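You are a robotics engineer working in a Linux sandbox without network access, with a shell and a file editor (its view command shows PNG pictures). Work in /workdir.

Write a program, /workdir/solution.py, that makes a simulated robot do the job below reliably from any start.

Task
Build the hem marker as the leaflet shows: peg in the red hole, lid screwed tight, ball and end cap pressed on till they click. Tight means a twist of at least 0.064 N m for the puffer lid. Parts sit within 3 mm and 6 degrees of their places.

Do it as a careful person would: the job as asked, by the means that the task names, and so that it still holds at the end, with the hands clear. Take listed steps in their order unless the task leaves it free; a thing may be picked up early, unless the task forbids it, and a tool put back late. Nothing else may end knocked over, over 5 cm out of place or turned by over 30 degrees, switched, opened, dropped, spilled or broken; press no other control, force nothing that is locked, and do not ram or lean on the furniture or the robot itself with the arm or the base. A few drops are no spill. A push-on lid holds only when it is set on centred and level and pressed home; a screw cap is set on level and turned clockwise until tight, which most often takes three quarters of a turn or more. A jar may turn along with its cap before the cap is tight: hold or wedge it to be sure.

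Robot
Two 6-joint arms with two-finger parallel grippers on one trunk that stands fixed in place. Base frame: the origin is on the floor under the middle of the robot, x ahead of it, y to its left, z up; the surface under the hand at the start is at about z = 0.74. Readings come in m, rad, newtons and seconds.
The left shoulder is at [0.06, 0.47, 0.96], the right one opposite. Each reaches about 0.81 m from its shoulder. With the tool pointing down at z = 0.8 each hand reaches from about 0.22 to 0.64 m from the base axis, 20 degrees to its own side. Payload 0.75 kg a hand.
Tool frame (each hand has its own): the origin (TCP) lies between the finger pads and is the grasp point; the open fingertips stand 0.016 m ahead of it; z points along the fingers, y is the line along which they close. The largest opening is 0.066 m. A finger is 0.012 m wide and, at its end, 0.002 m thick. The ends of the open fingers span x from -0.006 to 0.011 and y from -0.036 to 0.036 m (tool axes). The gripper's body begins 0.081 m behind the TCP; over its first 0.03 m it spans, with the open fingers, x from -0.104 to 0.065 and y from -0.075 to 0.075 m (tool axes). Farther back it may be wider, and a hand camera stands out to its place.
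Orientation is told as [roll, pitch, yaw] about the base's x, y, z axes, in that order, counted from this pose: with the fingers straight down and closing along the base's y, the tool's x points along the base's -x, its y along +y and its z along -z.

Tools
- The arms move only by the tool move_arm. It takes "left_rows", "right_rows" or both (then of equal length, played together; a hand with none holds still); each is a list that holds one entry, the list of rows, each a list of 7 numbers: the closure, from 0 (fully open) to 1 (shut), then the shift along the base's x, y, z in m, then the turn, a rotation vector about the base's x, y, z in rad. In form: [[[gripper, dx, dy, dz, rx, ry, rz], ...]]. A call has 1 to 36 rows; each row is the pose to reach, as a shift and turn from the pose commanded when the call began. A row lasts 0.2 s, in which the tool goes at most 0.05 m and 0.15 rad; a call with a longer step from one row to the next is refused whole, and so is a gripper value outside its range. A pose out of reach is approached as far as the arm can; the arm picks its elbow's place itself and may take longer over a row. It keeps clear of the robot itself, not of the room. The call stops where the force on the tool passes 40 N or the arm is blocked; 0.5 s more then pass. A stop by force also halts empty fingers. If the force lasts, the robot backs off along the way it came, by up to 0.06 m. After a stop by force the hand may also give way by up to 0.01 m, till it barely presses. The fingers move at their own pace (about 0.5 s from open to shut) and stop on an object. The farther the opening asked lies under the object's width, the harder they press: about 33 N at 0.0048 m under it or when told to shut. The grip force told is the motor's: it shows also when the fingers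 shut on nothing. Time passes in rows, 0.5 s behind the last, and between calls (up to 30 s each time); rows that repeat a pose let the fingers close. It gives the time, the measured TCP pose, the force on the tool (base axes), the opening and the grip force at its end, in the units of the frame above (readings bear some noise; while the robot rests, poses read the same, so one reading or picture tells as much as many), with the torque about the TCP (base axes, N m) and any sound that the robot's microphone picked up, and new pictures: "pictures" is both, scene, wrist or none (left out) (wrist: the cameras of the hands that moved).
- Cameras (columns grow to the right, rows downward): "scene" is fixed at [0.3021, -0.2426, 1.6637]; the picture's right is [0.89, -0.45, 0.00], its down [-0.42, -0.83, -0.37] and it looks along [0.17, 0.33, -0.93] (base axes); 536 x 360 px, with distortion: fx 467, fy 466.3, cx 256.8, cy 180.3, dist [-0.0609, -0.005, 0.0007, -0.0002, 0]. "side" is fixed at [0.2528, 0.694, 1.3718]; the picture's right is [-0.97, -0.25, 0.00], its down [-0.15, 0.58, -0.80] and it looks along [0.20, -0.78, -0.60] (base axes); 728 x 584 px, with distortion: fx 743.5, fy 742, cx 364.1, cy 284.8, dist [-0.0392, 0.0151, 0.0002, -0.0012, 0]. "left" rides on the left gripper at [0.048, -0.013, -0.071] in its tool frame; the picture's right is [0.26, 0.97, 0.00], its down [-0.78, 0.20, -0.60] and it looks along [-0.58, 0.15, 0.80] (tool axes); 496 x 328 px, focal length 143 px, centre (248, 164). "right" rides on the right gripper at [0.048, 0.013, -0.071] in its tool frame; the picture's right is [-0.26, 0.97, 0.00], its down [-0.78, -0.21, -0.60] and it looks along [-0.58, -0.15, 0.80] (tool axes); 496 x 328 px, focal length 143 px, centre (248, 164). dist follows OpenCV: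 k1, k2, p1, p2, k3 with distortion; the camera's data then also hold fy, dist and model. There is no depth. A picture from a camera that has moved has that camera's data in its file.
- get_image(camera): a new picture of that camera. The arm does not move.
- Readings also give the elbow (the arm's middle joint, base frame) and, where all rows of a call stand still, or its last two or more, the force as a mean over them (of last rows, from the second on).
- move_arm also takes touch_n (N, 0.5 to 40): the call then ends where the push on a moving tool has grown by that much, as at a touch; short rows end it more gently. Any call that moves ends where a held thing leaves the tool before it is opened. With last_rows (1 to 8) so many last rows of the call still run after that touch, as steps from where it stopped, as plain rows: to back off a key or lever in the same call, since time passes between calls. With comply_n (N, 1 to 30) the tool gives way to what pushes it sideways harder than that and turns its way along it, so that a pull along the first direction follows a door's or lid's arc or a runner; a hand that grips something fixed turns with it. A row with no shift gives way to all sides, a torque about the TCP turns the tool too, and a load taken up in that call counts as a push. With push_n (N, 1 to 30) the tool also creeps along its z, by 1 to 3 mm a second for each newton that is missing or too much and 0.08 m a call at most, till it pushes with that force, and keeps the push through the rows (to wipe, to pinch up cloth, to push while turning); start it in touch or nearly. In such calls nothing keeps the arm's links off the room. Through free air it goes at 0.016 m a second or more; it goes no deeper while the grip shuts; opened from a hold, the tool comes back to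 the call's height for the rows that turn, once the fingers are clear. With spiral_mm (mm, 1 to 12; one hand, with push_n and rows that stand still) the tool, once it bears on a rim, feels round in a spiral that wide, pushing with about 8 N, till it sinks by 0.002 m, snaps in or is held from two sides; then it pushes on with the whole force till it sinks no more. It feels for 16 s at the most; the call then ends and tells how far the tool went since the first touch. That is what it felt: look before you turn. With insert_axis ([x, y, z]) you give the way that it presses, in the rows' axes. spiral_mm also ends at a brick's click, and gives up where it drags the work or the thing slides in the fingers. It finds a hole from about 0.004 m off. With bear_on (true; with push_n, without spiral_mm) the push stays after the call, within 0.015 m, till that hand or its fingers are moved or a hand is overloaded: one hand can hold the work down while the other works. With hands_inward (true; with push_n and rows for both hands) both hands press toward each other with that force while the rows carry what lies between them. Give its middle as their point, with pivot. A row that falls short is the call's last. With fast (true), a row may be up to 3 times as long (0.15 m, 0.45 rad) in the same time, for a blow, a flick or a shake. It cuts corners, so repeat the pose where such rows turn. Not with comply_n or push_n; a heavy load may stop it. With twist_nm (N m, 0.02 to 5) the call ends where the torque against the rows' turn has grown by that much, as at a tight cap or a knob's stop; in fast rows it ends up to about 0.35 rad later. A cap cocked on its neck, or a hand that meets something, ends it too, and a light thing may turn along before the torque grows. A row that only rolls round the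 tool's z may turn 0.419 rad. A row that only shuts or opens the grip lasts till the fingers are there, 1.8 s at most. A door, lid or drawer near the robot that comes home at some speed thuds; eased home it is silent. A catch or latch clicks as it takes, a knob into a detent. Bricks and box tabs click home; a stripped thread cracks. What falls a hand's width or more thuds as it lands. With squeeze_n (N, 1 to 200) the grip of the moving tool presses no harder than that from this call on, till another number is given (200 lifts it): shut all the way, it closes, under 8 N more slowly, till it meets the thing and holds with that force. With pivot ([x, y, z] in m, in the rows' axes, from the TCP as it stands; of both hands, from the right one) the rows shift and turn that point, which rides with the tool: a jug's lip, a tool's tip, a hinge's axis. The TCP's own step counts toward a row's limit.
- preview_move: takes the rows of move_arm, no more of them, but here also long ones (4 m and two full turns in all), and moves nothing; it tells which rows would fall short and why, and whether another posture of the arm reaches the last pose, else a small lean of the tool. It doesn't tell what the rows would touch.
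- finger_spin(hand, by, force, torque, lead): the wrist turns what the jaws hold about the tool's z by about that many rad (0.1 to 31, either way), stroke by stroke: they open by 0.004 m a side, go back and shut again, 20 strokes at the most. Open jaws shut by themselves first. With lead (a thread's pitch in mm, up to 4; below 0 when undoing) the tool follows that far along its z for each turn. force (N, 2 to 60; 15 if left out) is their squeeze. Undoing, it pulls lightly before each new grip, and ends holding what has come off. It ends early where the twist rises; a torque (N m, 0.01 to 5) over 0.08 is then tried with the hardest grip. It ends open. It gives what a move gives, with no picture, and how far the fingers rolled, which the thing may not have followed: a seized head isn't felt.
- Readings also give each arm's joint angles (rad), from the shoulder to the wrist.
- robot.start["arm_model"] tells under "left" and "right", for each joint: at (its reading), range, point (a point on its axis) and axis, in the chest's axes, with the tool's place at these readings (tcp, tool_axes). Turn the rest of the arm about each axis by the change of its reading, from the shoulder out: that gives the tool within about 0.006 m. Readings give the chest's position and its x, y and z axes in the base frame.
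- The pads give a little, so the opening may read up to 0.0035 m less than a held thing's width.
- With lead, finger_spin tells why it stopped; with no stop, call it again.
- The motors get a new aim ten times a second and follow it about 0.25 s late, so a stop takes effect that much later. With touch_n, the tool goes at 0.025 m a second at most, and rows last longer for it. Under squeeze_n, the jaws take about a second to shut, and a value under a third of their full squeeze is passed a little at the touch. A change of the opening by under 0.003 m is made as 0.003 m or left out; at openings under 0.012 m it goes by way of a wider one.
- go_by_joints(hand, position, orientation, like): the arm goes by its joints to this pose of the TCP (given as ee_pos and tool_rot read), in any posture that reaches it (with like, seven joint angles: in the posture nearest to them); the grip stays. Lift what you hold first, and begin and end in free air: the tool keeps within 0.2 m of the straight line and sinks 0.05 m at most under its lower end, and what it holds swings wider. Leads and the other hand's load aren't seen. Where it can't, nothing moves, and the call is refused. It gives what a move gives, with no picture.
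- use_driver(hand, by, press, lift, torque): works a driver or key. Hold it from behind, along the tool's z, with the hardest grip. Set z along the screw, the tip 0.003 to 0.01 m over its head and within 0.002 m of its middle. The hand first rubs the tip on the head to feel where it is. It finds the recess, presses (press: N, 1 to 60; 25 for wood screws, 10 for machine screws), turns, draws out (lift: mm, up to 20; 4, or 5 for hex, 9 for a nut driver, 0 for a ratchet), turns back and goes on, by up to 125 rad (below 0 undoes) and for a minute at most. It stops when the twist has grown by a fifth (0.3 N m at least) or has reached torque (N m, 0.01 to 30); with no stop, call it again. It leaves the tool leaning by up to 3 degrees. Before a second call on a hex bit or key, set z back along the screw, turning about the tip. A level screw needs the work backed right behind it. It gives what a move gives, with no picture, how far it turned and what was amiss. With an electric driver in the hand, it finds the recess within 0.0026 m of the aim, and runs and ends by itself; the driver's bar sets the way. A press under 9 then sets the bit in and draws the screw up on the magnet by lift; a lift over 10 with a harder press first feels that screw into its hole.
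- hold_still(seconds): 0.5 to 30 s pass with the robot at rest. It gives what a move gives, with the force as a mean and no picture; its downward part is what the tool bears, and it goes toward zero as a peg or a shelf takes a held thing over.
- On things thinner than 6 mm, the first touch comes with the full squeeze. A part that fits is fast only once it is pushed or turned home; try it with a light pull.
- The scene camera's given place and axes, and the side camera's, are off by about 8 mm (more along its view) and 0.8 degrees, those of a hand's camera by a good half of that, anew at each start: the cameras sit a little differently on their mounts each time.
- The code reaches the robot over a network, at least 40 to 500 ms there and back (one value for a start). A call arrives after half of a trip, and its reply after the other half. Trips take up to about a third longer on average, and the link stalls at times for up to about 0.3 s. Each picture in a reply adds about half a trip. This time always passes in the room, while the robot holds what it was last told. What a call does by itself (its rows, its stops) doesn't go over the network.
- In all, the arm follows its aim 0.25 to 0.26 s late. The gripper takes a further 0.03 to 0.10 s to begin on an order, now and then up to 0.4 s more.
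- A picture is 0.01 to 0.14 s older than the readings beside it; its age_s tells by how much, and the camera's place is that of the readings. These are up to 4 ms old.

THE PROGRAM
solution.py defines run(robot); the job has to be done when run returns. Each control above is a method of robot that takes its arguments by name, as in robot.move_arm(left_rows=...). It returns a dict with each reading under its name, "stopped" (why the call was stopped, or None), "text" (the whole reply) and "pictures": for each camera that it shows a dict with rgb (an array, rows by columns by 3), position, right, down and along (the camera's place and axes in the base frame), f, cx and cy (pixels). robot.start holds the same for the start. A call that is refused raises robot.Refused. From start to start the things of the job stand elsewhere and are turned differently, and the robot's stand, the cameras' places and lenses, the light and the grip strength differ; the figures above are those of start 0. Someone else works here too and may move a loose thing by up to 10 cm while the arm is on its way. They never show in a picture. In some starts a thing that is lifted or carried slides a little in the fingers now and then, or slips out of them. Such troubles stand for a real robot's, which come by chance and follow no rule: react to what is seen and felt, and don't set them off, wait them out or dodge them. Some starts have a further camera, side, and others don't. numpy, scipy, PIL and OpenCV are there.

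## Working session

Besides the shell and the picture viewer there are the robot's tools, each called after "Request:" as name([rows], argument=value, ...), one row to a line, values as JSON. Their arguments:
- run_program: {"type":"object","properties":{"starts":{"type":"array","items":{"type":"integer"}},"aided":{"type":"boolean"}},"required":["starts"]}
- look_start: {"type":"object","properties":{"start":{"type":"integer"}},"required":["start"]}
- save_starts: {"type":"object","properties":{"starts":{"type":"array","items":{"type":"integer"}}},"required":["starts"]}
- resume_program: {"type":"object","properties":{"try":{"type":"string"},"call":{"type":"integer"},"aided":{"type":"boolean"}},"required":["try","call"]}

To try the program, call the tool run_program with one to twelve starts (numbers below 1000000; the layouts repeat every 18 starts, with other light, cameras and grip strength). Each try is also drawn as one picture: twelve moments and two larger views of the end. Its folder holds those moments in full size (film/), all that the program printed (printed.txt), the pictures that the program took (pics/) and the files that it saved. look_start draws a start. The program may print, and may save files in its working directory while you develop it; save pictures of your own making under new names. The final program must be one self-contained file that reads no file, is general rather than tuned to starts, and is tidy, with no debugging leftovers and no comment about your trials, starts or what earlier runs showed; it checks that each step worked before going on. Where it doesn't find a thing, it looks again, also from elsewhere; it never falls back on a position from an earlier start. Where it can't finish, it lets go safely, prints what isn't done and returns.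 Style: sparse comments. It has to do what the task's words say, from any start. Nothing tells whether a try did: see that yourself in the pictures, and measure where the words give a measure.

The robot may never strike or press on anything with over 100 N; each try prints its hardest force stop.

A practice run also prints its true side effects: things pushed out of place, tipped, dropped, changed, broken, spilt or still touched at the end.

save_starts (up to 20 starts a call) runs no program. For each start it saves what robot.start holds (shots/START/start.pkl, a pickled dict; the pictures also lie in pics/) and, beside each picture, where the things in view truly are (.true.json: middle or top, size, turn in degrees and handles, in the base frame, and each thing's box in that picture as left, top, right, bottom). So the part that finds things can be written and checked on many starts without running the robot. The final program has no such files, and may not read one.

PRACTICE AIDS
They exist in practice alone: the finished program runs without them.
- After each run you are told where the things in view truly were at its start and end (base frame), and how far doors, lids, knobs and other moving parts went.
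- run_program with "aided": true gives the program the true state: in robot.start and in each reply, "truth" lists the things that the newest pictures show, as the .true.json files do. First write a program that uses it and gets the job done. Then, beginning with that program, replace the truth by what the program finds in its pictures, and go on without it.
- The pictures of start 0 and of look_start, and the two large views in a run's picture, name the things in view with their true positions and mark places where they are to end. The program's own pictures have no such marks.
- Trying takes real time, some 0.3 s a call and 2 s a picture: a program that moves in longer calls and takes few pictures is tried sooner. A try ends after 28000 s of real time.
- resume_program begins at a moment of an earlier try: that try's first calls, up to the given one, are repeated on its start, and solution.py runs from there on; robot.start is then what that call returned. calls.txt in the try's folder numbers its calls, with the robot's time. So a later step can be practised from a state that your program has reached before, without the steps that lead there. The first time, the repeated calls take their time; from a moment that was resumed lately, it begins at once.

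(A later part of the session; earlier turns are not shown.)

```bash
cd /workdir; wc -l src/*.py; ls dev; cat src/a_geometry.py src/b_shapes.py
```

```text
   238 src/a_geometry.py
   157 src/b_shapes.py
   245 src/c_vision.py
    90 src/d_kinematics.py
   229 src/e_belief.py
   112 src/f_arm.py
   120 src/g_planning.py
   342 src/h_workshop.py
   227 src/i_choices.py
   192 src/j_skills.py
   198 src/k_fitting.py
  2150 total
base0.py
build.py
calls.py
ed.py
fake.py
finger.pkl
fitfinger.py
fitparts.py
fric.py
fric2.py
fric3.py
fric4.py
hands.pkl
hands.py
hands2.py
hd.pkl
hull.py
jumps.py
kin0.py
kp.py
lg.sh
lib.py
multi.py
mv0.py
params.py
parts.pkl
pegs.py
r1.py
r_face.py
r_free.py
r_peg.py
r_survey.py
rp.py
servo.py
sheet.py
show.py
t.py
t2.py
t3.py
t4.py
t5.py
t6.py
t7.py
t8.py
t_survey.py
topdown.py
tri.py
truth.py
x_collect.py
x_dev.py
x_exp.py
x_fric.py
x_rec.py
x_rep.py
x_servo.py
x_try.py
from contextlib import suppress

import cv2
import numpy as np
from scipy.ndimage import distance_transform_edt
from scipy.sparse.csgraph import dijkstra
from scipy.spatial import ConvexHull

cv2.setNumThreads(1)

MM = 1e-3
DEG = np.pi / 180
EX, EY, EZ = np.eye(3)
TABLE = 0.74


class Trouble(Exception):
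    pass


# ---------------------------------------------------------------- geometry

def unit(v):
    return np.asarray(v, float) / np.linalg.norm(v)


def norm(v):
    return np.linalg.norm(v, axis=-1)


def ramp(x, lo, hi):
    return np.clip((x - lo) / (hi - lo), 0, 1)


def skew(v):
    return np.array([[0, -v[2], v[1]], [v[2], 0, -v[0]], [-v[1], v[0], 0]])


def turn(v):
    return cv2.Rodrigues(np.asarray(v, float))[0]


def rotvec(R):
    v = np.array([R[2, 1] - R[1, 2], R[0, 2] - R[2, 0], R[1, 0] - R[0, 1]]) / 2
    s, c = np.linalg.norm(v), (R[0, 0] + R[1, 1] + R[2, 2] - 1) / 2
    if c < -0.999:
        return cv2.Rodrigues(np.ascontiguousarray(R))[0].ravel()
    return v * (np.arctan2(s, c) / s) if s > 1e-9 else v


def frame(p=(0, 0, 0), R=None):
    T = np.eye(4)
    T[:3, 3] = p
    if R is not None:
        T[:3, :3] = R
    return T


def about(axis, angle):
    """Poses that turn by each angle about a coordinate axis."""
    angle = np.asarray(angle, float)
    T = np.zeros(angle.shape + (4, 4))
    i, j = (axis + 1) % 3, (axis + 2) % 3
    T[..., axis, axis] = T[..., 3, 3] = 1
    T[..., i, i] = T[..., j, j] = np.cos(angle)
    T[..., j, i] = np.sin(angle)
    T[..., i, j] = -T[..., j, i]
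    return T


def at(x, y, z):
    return frame(np.array([x, y, z]) * MM)


def inv(T):
    return frame(-T[:3, :3].T @ T[:3, 3], T[:3, :3].T)


def apply(T, X):
    return np.asarray(X) @ T[:3, :3].T + T[:3, 3]


def nudge(T, xi):
    return T @ frame(xi[:3], turn(xi[3:]))


def gap(A, B):
    D = inv(A) @ B
    return np.r_[D[:3, 3], rotvec(D[:3, :3])]


def offset(A, B):
    """The shift and turn from A to B in the base's axes."""
    return np.r_[B[:3, 3] - A[:3, 3], rotvec(B[:3, :3] @ A[:3, :3].T)]


def blend(A, B, t):
    return nudge(A, gap(A, B) * t)


def shifted(T, d):
    T = np.array(T)
    T[..., :3, 3] += d
    return T


def turned(T, v, pivot):
    R = turn(v)
    return frame(pivot - R @ pivot, R) @ T


def heading(v):
    return np.arctan2(v[1], v[0])


def wrap(a):
    return (a + np.pi) % (2 * np.pi) - np.pi


def swing(a, b):
    """The smallest rotation that takes direction a to direction b."""
    n = np.cross(a, b)
    s = np.linalg.norm(n)
    if s < 1e-9:
        return np.eye(3) if a @ b > 0 else turn(np.pi * unit(np.cross(a, np.roll(a, 1) + (0.1, 0.2, 0.3))))
    return turn(n / s * np.arctan2(s, a @ b))


class Solid:
    """A convex piece of a shape."""

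    def __init__(self, points, colour, creases=True, outlined=True):
        self.points, self.colour = np.asarray(points, float), colour
        hull = ConvexHull(self.points)
        normals = hull.equations[:, :3]
        self.planes = hull.equations[np.unique(hull.equations.round(6) + 0.0, axis=0, return_index=True)[1]]
        face, k = np.nonzero(hull.neighbors > np.arange(len(normals))[:, None])
        n1, n2 = normals[face], normals[hull.neighbors[face, k]]
        bend = (n1 * n2).sum(1)
        keep = (bend < 0.9999) & outlined
        self.ends = np.c_[hull.simplices[face, (k + 1) % 3], hull.simplices[face, (k + 2) % 3]][keep]
        self.n1, self.n2, self.sharp = n1[keep], n2[keep], (bend[keep] < 0.6) & creases
        self.centre = (self.points.min(0) + self.points.max(0)) / 2
        self.radius, self.volume = norm(self.points - self.centre).max(), hull.volume

    def edges(self, eye):
        """Vertex pairs of the edges that face the eye, and which of them are outline."""
        to_eye = eye - self.points[self.ends[:, 0]]
        f1, f2 = (self.n1 * to_eye).sum(1) > 0, (self.n2 * to_eye).sum(1) > 0
        use = (f1 != f2) | (self.sharp & f1)
        return self.ends[use], (f1 != f2)[use]

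    def hides(self, eye, X, grow):
        """Which of the points X lie behind or in this solid, seen from the eye."""
        ray = X - eye
        t = np.clip(ray @ (self.centre - eye) / (ray * ray).sum(1), 0, 1)
        near = np.linalg.norm(eye + ray * t[:, None] - self.centre, axis=1) < self.radius + 2 * max(grow, 0)
        if near.any():
            room = grow - self.planes[:, :3] @ eye - self.planes[:, 3]
            rate = ray[near] @ self.planes[:, :3].T
            cross = room / np.where(np.abs(rate) < 1e-12, 1e-12, rate)
            enter = np.where(rate < 0, cross, 0).max(1)
            near[near] = enter < np.where(rate >= 0, cross, 1).min(1).clip(max=1)
        return near

    def distance(self, X):
        return (X @ self.planes[:, :3].T + self.planes[:, 3]).max(1)


class Mark:
    """A closed line on a flat face: a label's border or the rim of a hole."""

    def __init__(self, points, normal, colour=None):
        self.points, self.normal, self.colour = np.asarray(points, float), np.asarray(normal, float), colour
        self.centre = self.points.mean(0)
        self.radius = norm(self.points - self.centre).max()
        n = np.arange(len(self.points))
        self.ends = np.c_[n, np.roll(n, -1)]

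    def edges(self, eye):
        facing = self.normal @ unit(eye - self.centre) > 0.25
        ends = self.ends if facing else self.ends[:0]
        return ends, np.full(len(ends), self.colour is not None)


class Bulk:
    """The distance field of a shape, for keeping clear of it."""

    def __init__(self, shape, cell=1.5 * MM, pad=24 * MM):
        self.shape, self.cell, self.pad = shape, cell, pad
        solids = [piece for piece in shape if isinstance(piece, Solid)]
        self.corners = np.vstack([solid.points for solid in solids])
        self.centre = (self.corners.min(0) + self.corners.max(0)) / 2
        self.radius = norm(self.corners - self.centre).max()
        self.origin = self.corners.min(0) - pad
        inside = np.zeros(np.ceil((np.ptp(self.corners, axis=0) + 2 * pad) / cell).astype(int) + 1, bool)
        for solid in solids:
            lo, hi = self.cells(solid.points.min(0)), self.cells(solid.points.max(0)) + 1
            for layer in np.mgrid[tuple(map(slice, lo, hi))].reshape(3, hi[0] - lo[0], -1).transpose(1, 2, 0):
                inside[tuple(layer.T)] |= solid.distance(self.origin + layer * cell) < cell / 4
        self.field = ((distance_transform_edt(~inside) - distance_transform_edt(inside) + inside - 0.25) * cell).astype(np.float32)

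    def cells(self, X):
        return ((X - self.origin) / self.cell + 0.5).astype(int)

    def distance(self, X):
        return self.field.take(np.ravel_multi_index(self.cells(X).T, self.field.shape, mode='clip'))

    def skin(self, spacing):
        points = np.vstack([self.corners, self.origin + np.argwhere(np.abs(self.field) < self.cell / 2) * self.cell])
        points = points[self.distance(points) > -self.cell]
        return points[np.unique(np.floor(points / spacing), axis=0, return_index=True)[1]]


def hull(points, colour='black', **options):
    return Solid(np.array(points) * MM, colour, **options)


def box(x, y, z, colour='black', **options):
    return hull([(a, b, c) for a in x for b in y for c in z], colour, **options)


def circle(r, z, n=24):
    a = (np.arange(n) + 0.5) * 2 * np.pi / n
    r = r * (1 + (np.pi / n) ** 2 / 3)
    return np.c_[r * np.cos(a), r * np.sin(a), np.full(n, z)] * MM


def lathe(profile, colour, n=24, **options):
    return Solid(np.vstack([circle(r, z, n) for r, z in profile]), colour, **options)


def oblong(x, y, z, colour=None):
    return Mark(np.array([(x[0], y[0], z), (x[1], y[0], z), (x[1], y[1], z), (x[0], y[1], z)]) * MM, EZ, colour)


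def both(v, mid=0.0):
    return mid - v, mid + v


# ---------------------------------------------------------------- shapes (mm)

class Kind:
    """A part: its shape, the ways to hold it and to lie, and the twin poses that only its details tell apart."""

    def __init__(self, colour, shape, holds=(), round_=False, cell=1.6 * MM, slants=(0,), twins=()):
        self.colour, self.shape, self.round, self.slants = colour, shape, round_, np.array(slants) * DEG
        self.twins, self.details = twins, [piece for piece in shape if piece.colour not in (None, colour)]
        self.bulk = Bulk(shape, cell, 20 * MM + 3 * cell)
        self.skin = self.bulk.skin(5 * cell)
        solids = [piece for piece in shape if isinstance(piece, Solid)]
        self.weight_centre = np.average([s.centre for s in solids], axis=0, weights=[s.volume for s in solids])
        self.rests = self.resting_poses()
        self.grasps = [g for hold in holds for g in self.grasps_of(*hold)]

    def resting_poses(self):
        planes = Solid(self.bulk.corners, None).planes
        height = -planes[:, :3] @ self.weight_centre - planes[:, 3]
        under = self.weight_centre + planes[:, :3] * height[:, None]
        downs = []
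        for n in planes[(under @ planes[:, :3].T + planes[:, 3]).max(1) < 1e-6, :3]:
            n = np.array([np.hypot(*n[:2]), 0, n[2]]) if self.round else n
            if all(n @ known < 0.99 for known in downs):
                downs.append(n)
        return [self.laid(frame(R=swing(n, -EZ))) for n in sorted(downs, key=lambda n: n[2])]

    def rest(self, up):
        return max(self.rests, key=lambda T: T[2, :3] @ up)

    def laid(self, T):
        """The pose T moved up or down until the part touches the table."""
        return shifted(T, EZ * (TABLE - apply(T, self.bulk.corners)[:, 2].min()))

    def steadiness(self, T):
        """The slope on which it would tip over, lying like T."""
        X = apply(T, self.bulk.corners) - apply(T, self.weight_centre)
        feet = X[X[:, 2] < X[:, 2].min() + 0.1 * MM]
        return (feet @ circle(1 / MM, 0).T).max(0).min() / -feet[0, 2]

    def apart(self, A, B):
        """Whether two poses differ by more than a fit can bridge."""
        axes = (A - B)[:3, 2:3] if self.round else (A - B)[:3, :3]
        return norm(apply(A - B, self.bulk.centre)) > 7 * MM or norm(axes.T).max() > 0.3

    def alike(self, T, count=18):
        """The poses that look like T and may differ in how the part can be taken from the table."""
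        if not self.round:
            return T[None]
        if abs(T[2, 2]) > 0.95:
            return T @ about(2, np.arange(count) * 2 * np.pi / count)
        return T @ about(2, heading(T[2]) + np.r_[self.slants, self.slants + np.pi])

    def grasps_of(self, point, across, width, cost=0.0, fits=True):
        point, y, width = np.array(point) * MM, unit(across), width * MM
        for lean in np.arange(0, 181 if self.round else 360, 12) * DEG:
            z = turn(y * lean) @ unit(y * y[2] - EZ)
            for roll in (1, -1):
                for depth in (12, 7):
                    T = frame(point, np.c_[np.cross(y, z) * roll, y * roll, z]) @ at(-3, 0, -depth)
                    shut, wide = (self.bulk.distance(apply(T, hand_points(w))).min() for w in (width, width + 12 * MM))
                    if shut > -1.6 * MM and wide > 2.5 * MM:
                        yield Grasp(T, width, point, cost + 0.04 * (depth - 7), fits)


class Grasp:
    def __init__(self, T, width, point, cost, fits):
        self.T, self.width, self.point, self.cost, self.fits = T, width, point, cost, fits


def finger_shape(side):
    def face(*points):
        return [(x, (17 - z) * 0.1, z) for x, z in points]

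    def piece(points):
        return hull(np.array(points) * (1, side, 1), creases=False)

    knuckle = [(17 + 9.6 * np.cos(a), -50.1 + 9.6 * np.sin(a)) for a in np.arange(16) * np.pi / 8]
    return [piece(face((-1.9, 16.2), (7.8, 16), (-20.6, -55.6), (-26.8, -53.9))
                  + [(-1.9, 2.4, 16.2), (-20.6, 27, -55.6), (-26.8, 27, -53.9), (-12.3, 23.4, -34.7), (-20, 23.4, -34.7)]),
            piece(face((8, 16.2), (-1.9, 16.2), (10.5, -43.7), (18.7, -36.8))
                  + [(8, 2.4, 16.2), (-1.9, 2.4, 16.2), (18.7, 25.6, -36.8), (10.5, 25.6, -43.7)]),
            piece(face(*knuckle) + [(x, 27, z) for x, z in knuckle]),
            piece([(x, y, z) for x in (-19.2, 18.9) for y in (8, 27) for z in (-55.6, -82)])]


def screw_holes(side):
    ring = circle(1.1, 0, 12)[:, [0, 2, 1]]
    return [Mark((ring + np.array([x, 7.95, -62.2]) * MM) * (1, side, 1), -side * EY, 'void') for x in (-12.2, 0, 12.1)]


def palm_shape():
    return [hull([(x, y * w, z) for x in both(23) for y in (-1, 1) for w, z in ((75, -81), (75, -100), (36, -135))]),
            box(both(24), both(30), (-165, -110)), box(both(28), both(28), (-225, -160)),
            hull([(x, y, z) for y in both(24) for x, z in ((-106, -117), (-93, -93), (-50, -116), (-63, -141))]),
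            box((-60, -20), both(14), (-140, -118)), box((44, 65), both(23), (-90, -68)),
            hull([(x, y * w, z) for y in (-1, 1) for x, w, z in ((50, 17, -76), (50, 17, -86), (18, 4, -90), (18, 4, -100))])]


def hand_points(width):
    return np.vstack([PALM_SKIN, FINGER_SKIN + EY * width / 2, (FINGER_SKIN + EY * width / 2) * (1, -1, 1)])


FINGERS = {side: Bulk(finger_shape(side)) for side in (1, -1)}
PALM = Bulk(palm_shape(), 4 * MM, 40 * MM)
FOREARM = Bulk([box((-40, 320), both(35), both(35))], 7 * MM, 50 * MM)
UPPER_ARM = [box((0, 340), both(45), both(65))]
PALM_SKIN, FOREARM_SKIN = PALM.skin(20 * MM), FOREARM.skin(45 * MM)
FINGER_SKIN = np.vstack([[p for p in FINGERS[1].skin(4 * MM) if p[2] > -2 * MM],
                         [p for p in FINGERS[1].skin(11 * MM) if p[2] <= -2 * MM]])
HAND_MARGIN = np.clip(-0.1 * hand_points(0)[:, 2], 0, 10 * MM)


def make_kinds():
    holes = [Mark(circle(r, 0, 16)[:, [0, 2, 1]] + np.array([0, 5.8 * side, z]) * MM, side * EY, colour) for side in (-1, 1)
             for r, z, colour in ((2.6, 49.1, None), (2.6, 74.1, None), (2.6, 99.1, None), (5.75, 74.1, 'red'))]
    plate = [(x * (50.2 + 14.8 * np.cos(a)), y * (30.2 + 14.8 * np.sin(a)), z)
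             for x in (-1, 1) for y in (-1, 1) for a in np.linspace(0, np.pi / 2, 5) for z in (0, 4.2)]
    bulb = [(20.3 * np.sin(a), 31.2 - 21.4 * np.cos(a)) for a in np.linspace(0.15, np.pi - 0.15, 16)]
    return {
        'leaflet': Kind('white', [
            hull([(x, y, z) for y in both(210) for x, z in ((0, 3.5), (5, 0), (193, 262), (188, 265))], 'white'),
            hull([(x, y, z) for y in both(195) for x, z in ((10, 0), (193, 0), (193, 255))], 'white', outlined=False)], cell=6 * MM),
        'foot': Kind('navy', [
            hull(plate, 'navy'), box(both(60.2), both(40.2), (3.2, 14.1), 'navy'), box(both(14.9, -20), both(11), (14.1, 39), 'navy'),
            oblong(both(10, -20), both(6), 39), oblong(both(25.2, 28), both(8.2, -22), 14.1, 'wood')],
            [((-20, 0, 27), EX, 30), ((-20, 0, 27), EY, 22)], cell=2 * MM, twins=about(2, [np.pi])),
        'rest': Kind('wood', [
            box(both(18), both(60), (0, 3), 'wood'), box(both(18), (-55, -43), (3, 14), 'wood'), box(both(18), (43, 55), (3, 14), 'wood')], cell=2 * MM),
        'rule': Kind('wood', [
            box(both(9.9), both(5.8), (0, 190.3), 'wood'), lathe([(2.8, 189), (2.8, 198)], 'brass', 12), *holes],
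            [((0, 0, 95), EX, 20), ((0, 0, 80), EX, 20, 0.2), ((0, 0, 110), EX, 20, 0.3), ((0, 0, 95), EY, 12, 0.3)],
            twins=at(0, 0, 190.3) @ about(1, [np.pi])),
        'peg': Kind('red', [
            lathe([(7.7, 0), (7.7, 12)], 'red'), lathe([(4, 11), (4, 18.1)], 'steel', 16),
            lathe([(2.4, 17), (2.4, 40.8), (1.4, 42.3)], 'steel', 12, creases=False)],
            [((0, 0, 8.5), EY, 15.6), ((0, 0, 6), EY, 15.6, 0.1)], True),
        'slider': Kind('black', [
            box(both(13.7), both(9.6), (0, 41.4)), box(both(18.2, 58.1), both(18.2), (0, 19.3)), box((12.7, 41), both(5), (0.2, 15)),
            oblong(both(10.2), both(6.15), 41.4), oblong(both(15.3, 58.1), both(15.3), 19.3)],
            [((4, 0, 26), EY, 19.2), ((0, 0, 30), EX, 27.4, 0.2), ((52, 0, 11), EY, 36.4, 0.6)]),
        'puffer': Kind('white', [
            box(both(14.8), both(14.8), (0, 34.4), 'white'), lathe([(10.9, 33.4), (10.9, 43.4)], 'white'), Mark(circle(8.2, 43.4), EZ),
            hull([(x, s * y, z) for x, y in ((14.3, 3.3), (35.9, 10.8)) for s in (-1, 1) for z in (25.5, 30.1)], 'brass')],
            [((0, 0, 29), EY, 29.6)] + [((0, 0, 42), (1, y, 0), 21.8, 1.0) for y in (0, 1, -1)],
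            twins=about(2, np.arange(1, 4) * np.pi / 2)),
        'cartridge': Kind('sky', [lathe([(5.9, 0), (7.15, 2), (7.15, 40.8), (5.3, 43.4)], 'sky', creases=False)],
            [((0, 0, 38), EY, 14.3), ((0, 0, 22), EY, 14.3, 0.2, False)], True),
        'lid': Kind('black', [lathe([(15, 0), (15, 18.3)], 'black', 32), lathe([(3.1, 17), (3.1, 28)], 'brass', 12, creases=False)],
            [((0, 0, 12.5), EY, 30)], True),
        'ball': Kind('orange', [
            lathe(bulb, 'orange', 32, creases=False), lathe([(8.55, 1), (8.55, 14)], 'orange', creases=False),
            lathe([(9.3, 0), (9.3, 3.4)], 'orange', creases=False)],
            [((0, 0, 31), (0, 1, z), 41, 1.2 * abs(z)) for z in (0, 0.8, -0.8)], True, slants=(0, 20, -20, 38, -38)),
        'cap': Kind('brass', [lathe([(10.7, 0), (10.7, 11.9), (7, 13.7), (3, 14.6)], 'brass', creases=False)],
            [((0, 0, 8.5), EY, 21.4)], True)}
```

```bash
cd /workdir; cat src/h_workshop.py
```

```text
# ---------------------------------------------------------------- moving and looking

class Workshop:
    """The robot with what it believes of the things on the table."""

    def __init__(self, robot):
        self.robot, self.belief, start = robot, Belief(), robot.start
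        self.arms = [Arm(self.belief, start, side) for side in ('left', 'right')]
        self.cameras = {arm.side: arm.camera for arm in self.arms}
        self.cameras['scene'] = Camera(self.belief, camera_pose(start['pictures']['scene']), 9, 0.7)
        self.lenses = start['pictures']
        self.parts = {name: Part(self.belief, name, kind) for name, kind in make_kinds().items()}
        rule, ball = self.parts['rule'], self.parts['ball']
        rule.lying, ball.lying = shifted(rule.kind.rest(-EY), EZ * 14 * MM), ball.kind.rest((-1, 0, 0.35))
        rule.kind.rests = [rule.lying, rule.kind.rest(-EY), rule.kind.rest(EX)]
        self.parts['foot'].kind.rests = [self.parts['foot'].lying]
        self.ground, self.views, self.rng = None, [], np.random.default_rng(0)

    def other(self, arm):
        return self.arms[arm is self.arms[0]]

    def room(self, arm=None, without=()):
        """The surroundings of an arm; with none given, the table and its things alone."""
        bulks = [(part.kind.bulk, part.world()) for part in self.parts.values()
                 if part.placed() and not any(map(part.rides_on, [*without, *(a.hand for a in self.arms)]))]
        return Room(self.ground, bulks + (self.other(arm).bulks() if arm else []))

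    def note(self, reply, driven, free=True):
        for arm in self.arms:
            arm.note(reply, arm is driven, free or arm is not driven)
        if driven.held and any(sound in reply['text'] for sound in ('click', 'snap')):
            driven.held.clicked = True
        return reply

    def play(self, arm, aims, rest=1, free=True, **options):
        """Sends aims as rows, in as many calls as it takes, unless one is stopped."""
        path = [arm.aim]
        for aim, stride in zip(aims, arm.stride(np.vstack([arm.aim, aims]))):
            path += list(np.linspace(path[-1], aim, int(stride) + 2)[1:])
        path = path[1:] + path[-1:] * rest
        while True:
            rows = np.array([offset(arm.kinematics.tool(arm.aim), T) for T in arm.kinematics.tool(path[:36])])
            rows = rows[np.maximum.accumulate(norm(rows[:, 3:])) < 2.2]
            order = {arm.side + '_rows': [[[float(arm.closure), *row] for row in rows.tolist()]]}
            reply = self.robot.move_arm(**order, **options)
            arm.aim, path = path[len(rows) - 1], path[len(rows):]
            self.note(reply, arm, free)
            if arm.held and arm.width < arm.grasp.width / 2:
                self.lose(arm)
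            if reply['stopped'] or not path:
                return reply

    def let_go(self, arm):
        part, arm.held = arm.held, None
        part.attach(None)

    def lose(self, arm):
        part = arm.held
        self.let_go(arm)
        part.known, part.sure, part.lying = False, False, None
        raise Trouble(f'the {part.name} slipped out of the fingers')

    def anchor(self, arm, aim):
        """Sets the aim outright: rows only shift it, and a stop leaves it unknown."""
        like = np.zeros(7)
        like[JOINTS] = arm.kinematics.sign * (aim - arm.kinematics.zero)
        reply = self.robot.go_by_joints(hand=arm.side, like=like.tolist(), **told_pose(arm.kinematics.tool(aim)))
        arm.aim, arm.adrift = aim, False
        self.note(reply, arm, False)

    def follow(self, arm, path, **options):
        if arm.adrift:
            self.relax(arm)
        reply = self.play(arm, arm.aims_along(path), **options)
        if reply['stopped'] and options.get('free', True):
            raise Trouble(f'the {arm.side} arm was stopped: {reply["stopped"]}')
        return reply

    def travel(self, arm, T, width=None, pace=0.75):
        """Goes to a pose by a free way."""
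        if width is not None:
            arm.closure = np.clip(1 - width / FULL_WIDTH, 0, 1)
        stops = self.room(arm).route(arm, arm.hand.solve(T)[0], max(arm.width, width or 0))
        self.follow(arm, np.vstack([arm.eased(pair, pace) for pair in zip(stops, stops[1:])]))

    def glide(self, arm, *poses, pace=0.15, **options):
        """Goes through poses in straight lines."""
        paths, start, angles = [], arm.hand.T, arm.hand.angles
        for T in poses:
            line = arm.hand.solve(np.array([blend(start, T, t) for t in np.linspace(0, 1, 7)[1:]]))[0]
            line = np.unwrap(np.vstack([angles, line]), axis=0)
            paths.append(arm.eased(line, pace))
            start, angles = T, line[-1]
        return self.follow(arm, np.vstack(paths), **options)

    def grip(self, arm, width, rest=3, **options):
        arm.closure = np.clip(1 - width / FULL_WIDTH, 0, 1)
        return self.play(arm, arm.aim[None], rest, False, **options)

    def relax(self, arm):
        aim = arm.hand.q + arm.band(arm.hand.q).mean(0)
        if arm.adrift:
            with suppress(self.robot.Refused):
                return self.anchor(arm, aim)
        self.play(arm, [aim], free=False)

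    def park(self, arm):
        if norm(offset(arm.hand.T, arm.home)[:3]) > 0.05 and not arm.held:
            self.travel(arm, arm.home)

    def bodies(self, camera):
        found = [Body(part.kind.shape, part, fitted=bool(part.kind.grasps)) for part in self.parts.values() if part.placed()]
        return found + [body for arm in self.arms for body in arm.screens(arm.camera is camera)]

    def view(self, name):
        table = self.ground.GRID[self.ground.green][::7] if self.ground else Ground.GRID[95:140:2, 175:275:2].reshape(-1, 3)
        return View(self.robot.get_image(camera=name)['pictures'][name], self.cameras[name], self.bodies(self.cameras[name]), table)

    def look(self, *names):
        """Corrects the belief by new pictures, and searches them for what is not where it was."""
        for part in self.parts.values():
            if part.seat:
                part.rattle(0.7)
        self.views = [self.view(name) for name in names]
        memory = self.belief.memory()
        self.refit()
        lost = [part for part in self.loose() if part.known and self.seen(part)[0] < 0.55 and self.seen(part)[1] > part.kind.bulk.radius * 600]
        if lost:
            self.belief.recall(memory)
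            for part in lost:
                part.known = False
            self.refit()
        self.find_missing()

    def loose(self):
        return [self.parts[name] for name in SEARCH_ORDER if not self.parts[name].parent]

    def refit(self):
        for view in self.views:
            view.bodies = self.bodies(view.camera)
        self.outlines = self.belief.fit(self.views)

    def seen(self, part):
        """How well a part's outlines met the last pictures, and how long they are."""
        mine = [outline for outline in self.outlines if outline.body.node is part]
        weights = np.array([outline.weight.sum() for outline in mine])
        return (weights @ [outline.quality() for outline in mine] / weights.sum(), weights.sum()) if mine else (0.0, 0.0)

    # ---- finding things

    def survey(self):
        for arm in self.arms:
            self.anchor(arm, arm.kinematics.solve(arm.home)[0])
        self.views = [self.view('scene')]
        self.ground = Ground(self.views[0])
        self.find_leaflet(self.views[0])
        self.find_missing()
        for arm in self.arms:
            for k, T in enumerate(self.lookouts(arm)[:2]):
                self.travel(arm, T)
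                if k == 0:
                    self.calibrate(arm)
                self.look(arm.side)
            self.park(arm)
        self.overview()
        self.ground = Ground(self.views[0])
        self.find_leaflet(self.views[0])
        self.locate(self.parts['rule'])
        self.parts['rest'].put(self.parts['rule'].world() @ at(0, 20, 95) @ about(0, np.pi / 2))
        self.parts['rest'].known = True

    def overview(self):
        """Looks from above with the free hands out of the way, and searches anew for what is in doubt."""
        for arm in self.arms:
            self.park(arm)
        for part in self.loose():
            part.known &= part.sure
        self.look('scene')

    def locate(self, part):
        """Looks from the hands for a part that the overview did not show."""
        for arm in self.arms:
            for T in self.lookouts(arm):
                if not (part.known or arm.held):
                    self.park(self.other(arm))
                    with suppress(Trouble):
                        self.travel(arm, T, FULL_WIDTH)
                        self.look(arm.side)
        if not part.known:
            raise Trouble(f'the {part.name} is not to be seen')

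    @staticmethod
    def lookouts(arm):
        side = np.sign(arm.home[1, 3])
        return [frame((x, y * side, z), turn(EZ * yaw * side) @ turn(-EY * lean) @ DOWN) for x, y, z, yaw, lean in (
            (0.36, 0.17, 0.93, -0.3, 0.0), (0.47, 0.24, 0.9, -1.5, 0.3), (0.42, 0.1, 0.9, 0.5, 0.1), (0.42, 0.12, 0.9, -2.2, -0.3))]

    def calibrate(self, arm):
        """Finds how the hand's camera sits from how it shows the fingers."""
        views = []
        for width in (20 * MM, 42 * MM, FULL_WIDTH):
            self.grip(arm, width, 4)
            views.append(self.view(arm.side))
            views[-1].bodies = [Body(shape, arm.hand, T, grow=0) for side, (bulk, T) in zip((1, -1), arm.fingers())
                                for shape in (bulk.shape, screw_holes(side))]
        axes = arm.hand.T[:3, :3]
        hunt(views, arm.camera, arm.camera.play((10, 10, 15), 0, axes), 4000)
        for view in views:
            view.bodies[0].fitted = view.bodies[2].fitted = False
        hunt(views, arm.camera, arm.camera.play((3, 3, 5), 0, axes), 5000)
        for view in views:
            view.bodies[0].fitted = view.bodies[2].fitted = True
        arm.camera.loosen(arm.camera.play(0.5, 0.25), afresh=True)
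        holes = [outline.quality() for outline in self.belief.fit(views) if isinstance(outline.shape[0], Mark)]
        arm.camera.loosen(arm.camera.play((0.3, 0.3, 0.4 if sum(holes) > 3.5 else 3), 0.05, arm.camera.world()[:3, :3]))

    def find_leaflet(self, view):
        leaflet, ground = self.parts['leaflet'], self.ground
        x, y = ground.GRID[..., 0], ground.GRID[..., 1]
        paper = ground.seen(view, view.like('white')) > 0.5
        paper &= (x > x[ground.top].min() + 0.18) & (y > y[ground.top].min()) & (y < y[ground.top].max() - 0.01)
        _, label, stats, _ = cv2.connectedComponentsWithStats(cv2.morphologyEx(paper.astype(np.uint8), cv2.MORPH_CLOSE, np.ones((3, 3))))
        if len(stats) < 2:
            raise Trouble('the leaflet is not in view')
        paper = label == 1 + np.argmax(stats[1:, cv2.CC_STAT_AREA])
        edge = x[np.argmax(paper.sum(1) * ground.CELL > 0.2), 0]
        ends = np.percentile(y[paper & (np.abs(x - edge - 0.012) < 0.01)], (1, 99))
        leaflet.put(frame((edge, ends.mean(), TABLE)))
        leaflet.known, bodies = True, view.bodies
        view.bodies = [Body(leaflet.kind.shape, leaflet)] + [body for body in bodies if body.node is not leaflet]
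        hunt([view], leaflet, leaflet.play((15, 30, 0), (0, 0, 3)))
        view.bodies[0].fitted = False

    def find_missing(self):
        found = [part for part in self.loose() if not part.known and self.find(part)]
        if any([self.turn_about(part) for part in self.loose() if part.known and len(part.kind.twins)]) or found:
            self.refit()
        for part in found:
            part.sure |= self.views[0].camera is self.cameras['scene'] and self.seen(part)[0] > 0.6

    def details(self, part, T):
        """How plainly the part's coloured details show where a pose puts them."""
        outlines = [Outline(view, part.kind.details, T) for view in self.views]
        return sum(outline.slide(4) * ramp(outline.weight.sum(), 0, 10) for outline in outlines)

    def turn_about(self, part):
        """Takes a twin pose if the details show there rather than where they should."""
        if part.proof > 1.5:
            return False
        own, *twins = [self.details(part, T) for T in (part.T, *part.T @ part.kind.twins)]
        part.proof += own - max(twins)
        if part.proof > -0.15:
            return False
        part.T, part.proof = part.T @ part.kind.twins[np.argmax(twins)], -part.proof
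        part.loosen(part.sliding(6, 3), afresh=True)
        return True

    def guesses(self, view, kind, rests):
        """Poses on the table at which a part's outline fits patches of its colour, with how well."""
        like, found = view.like(kind.colour) * view.unexplained(), []
        size = (sum(getattr(piece, 'volume', 0) for piece in kind.shape) ** (1 / 3)) / self.ground.CELL
        eye = view.camera.world()[:3, 3]
        for rest in rests:
            middle = apply(rest, kind.weight_centre)
            top = self.ground.seen(view, like, middle[2] - TABLE) * self.ground.top
            blobs = cv2.GaussianBlur(top, (0, 0), 0.4 * size) - 0.6 * cv2.GaussianBlur(top, (0, 0), 1.2 * size)
            if kind.bulk.radius > 0.08:
                blobs = cv2.GaussianBlur(top, (0, 0), 1.5 * size) * 3
            peaks = np.argwhere((blobs == cv2.dilate(blobs, np.ones((7, 7)))) & (blobs > max(0.08, 0.45 * blobs.max())))
            turns = 1 if kind.round and abs(rest[2, 2]) > 0.99 else int(np.clip(kind.bulk.radius / (2.2 * MM), 16, 40))
            for i, j in sorted(peaks, key=lambda peak: -blobs[tuple(peak)])[:3]:
                spot = np.r_[self.ground.GRID[i, j, :2], middle[2]]
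                scale = view.f[0] / norm(spot - eye)
                for T in frame(spot) @ about(2, np.arange(turns) * 2 * np.pi / turns) @ shifted(rest, -middle):
                    outline = Outline(view, kind.shape, T)
                    score = outline.slide(max(3, scale * (6 * MM + 0.2 * kind.bulk.radius)))
                    if score > 0.1:
                        uv = view.project(spot) + outline.target[0] - outline.uv[0]
                        ray = view.camera.world()[:3, :3] @ np.r_[(uv - view.c) / view.f, 1]
                        found.append((score, shifted(T, eye + ray * (spot[2] - eye[2]) / ray[2] - spot)))
        return sorted(found, key=lambda guess: -guess[0])

    def trials(self, part, poses):
        """Fits each pose that could lie on the table to the colours; returns the scores and poses."""
        room, kind, tried = self.room(without=[part]), part.kind, []
        for T in poses:
            middle, beside = apply(T, kind.weight_centre), room.beside(apply(T, kind.skin)).min()
            afloat = apply(T, kind.bulk.corners)[:, 2].min() > TABLE + 9 * MM and beside > 9 * MM and self.parts['rest'].known
            if self.ground.lookup(self.ground.inset, middle) > 6 * MM and room.beside(middle) > 0 and beside > -8 * MM and not afloat:
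                part.put(T)
                tried.append((hunt(self.views, part, part.sliding(6, 9) * (1, 1, 0, 0, 0, 1), 300), part.T))
        return tried

    def merit(self, part, T):
        """How well the edges and the details would fit."""
        memory = self.belief.memory()
        self.settle_on(part, T)
        self.refit()
        merit = self.seen(part)[0] + (0.5 * self.details(part, part.T) / len(self.views) if len(part.kind.twins) else 0)
        self.belief.recall(memory)
        return merit

    @staticmethod
    def settle_on(part, T):
        part.put(T)
        part.loosen(part.sliding(25, 8), afresh=True)
        if part.name == 'ball' or part.lying is None:
            part.loosen(part.play((0, 0, 1.5 * (part.name == 'rule')), 3, pivot=apply(T, part.kind.weight_centre)))

    def find(self, part):
        """Searches the last pictures for a loose part: where it was, lying as it lay, or lying in any way."""
        before, lying = part.T, [] if part.lying is None else [part.lying]
        tried = []
        for rests, handicap in ((lying, 0), (part.kind.rests, 0.1 * len(lying))):
            if max([score for score, _ in tried] + [0]) < 0.45:
                self.assume(part, False)
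                poses = [T for view in self.views for _, T in self.guesses(view, part.kind, rests)[:3 + 2 * len(rests)]]
                self.assume(part, True)
                tried += [(score - handicap, T) for score, T in self.trials(part, poses + [before] * (rests is lying))]
        tried, rivals = sorted(tried, key=lambda one: -one[0]), []
        for score, T in tried:
            if score > max(0.22, tried[0][0] - 0.12) and all(part.kind.apart(T, other) for _, other in rivals):
                rivals.append((score, T))
        if len(rivals) > 1:
            rivals = sorted(rivals[:4], key=lambda one: -one[0] - self.merit(part, one[1]))
        part.T, part.known = before, bool(rivals)
        if rivals and part.kind.apart(rivals[0][1], before):
            self.settle_on(part, rivals[0][1])
            part.sure, part.proof = False, 0.0
        elif rivals:
            part.loosen(part.sliding(5, 4))
        return part.known

    def assume(self, part, known):
        part.known = known
        for view in self.views:
            view.bodies = self.bodies(view.camera)


SEARCH_ORDER = ('foot', 'rule', 'ball', 'puffer', 'slider', 'lid', 'cartridge', 'cap', 'peg')
```

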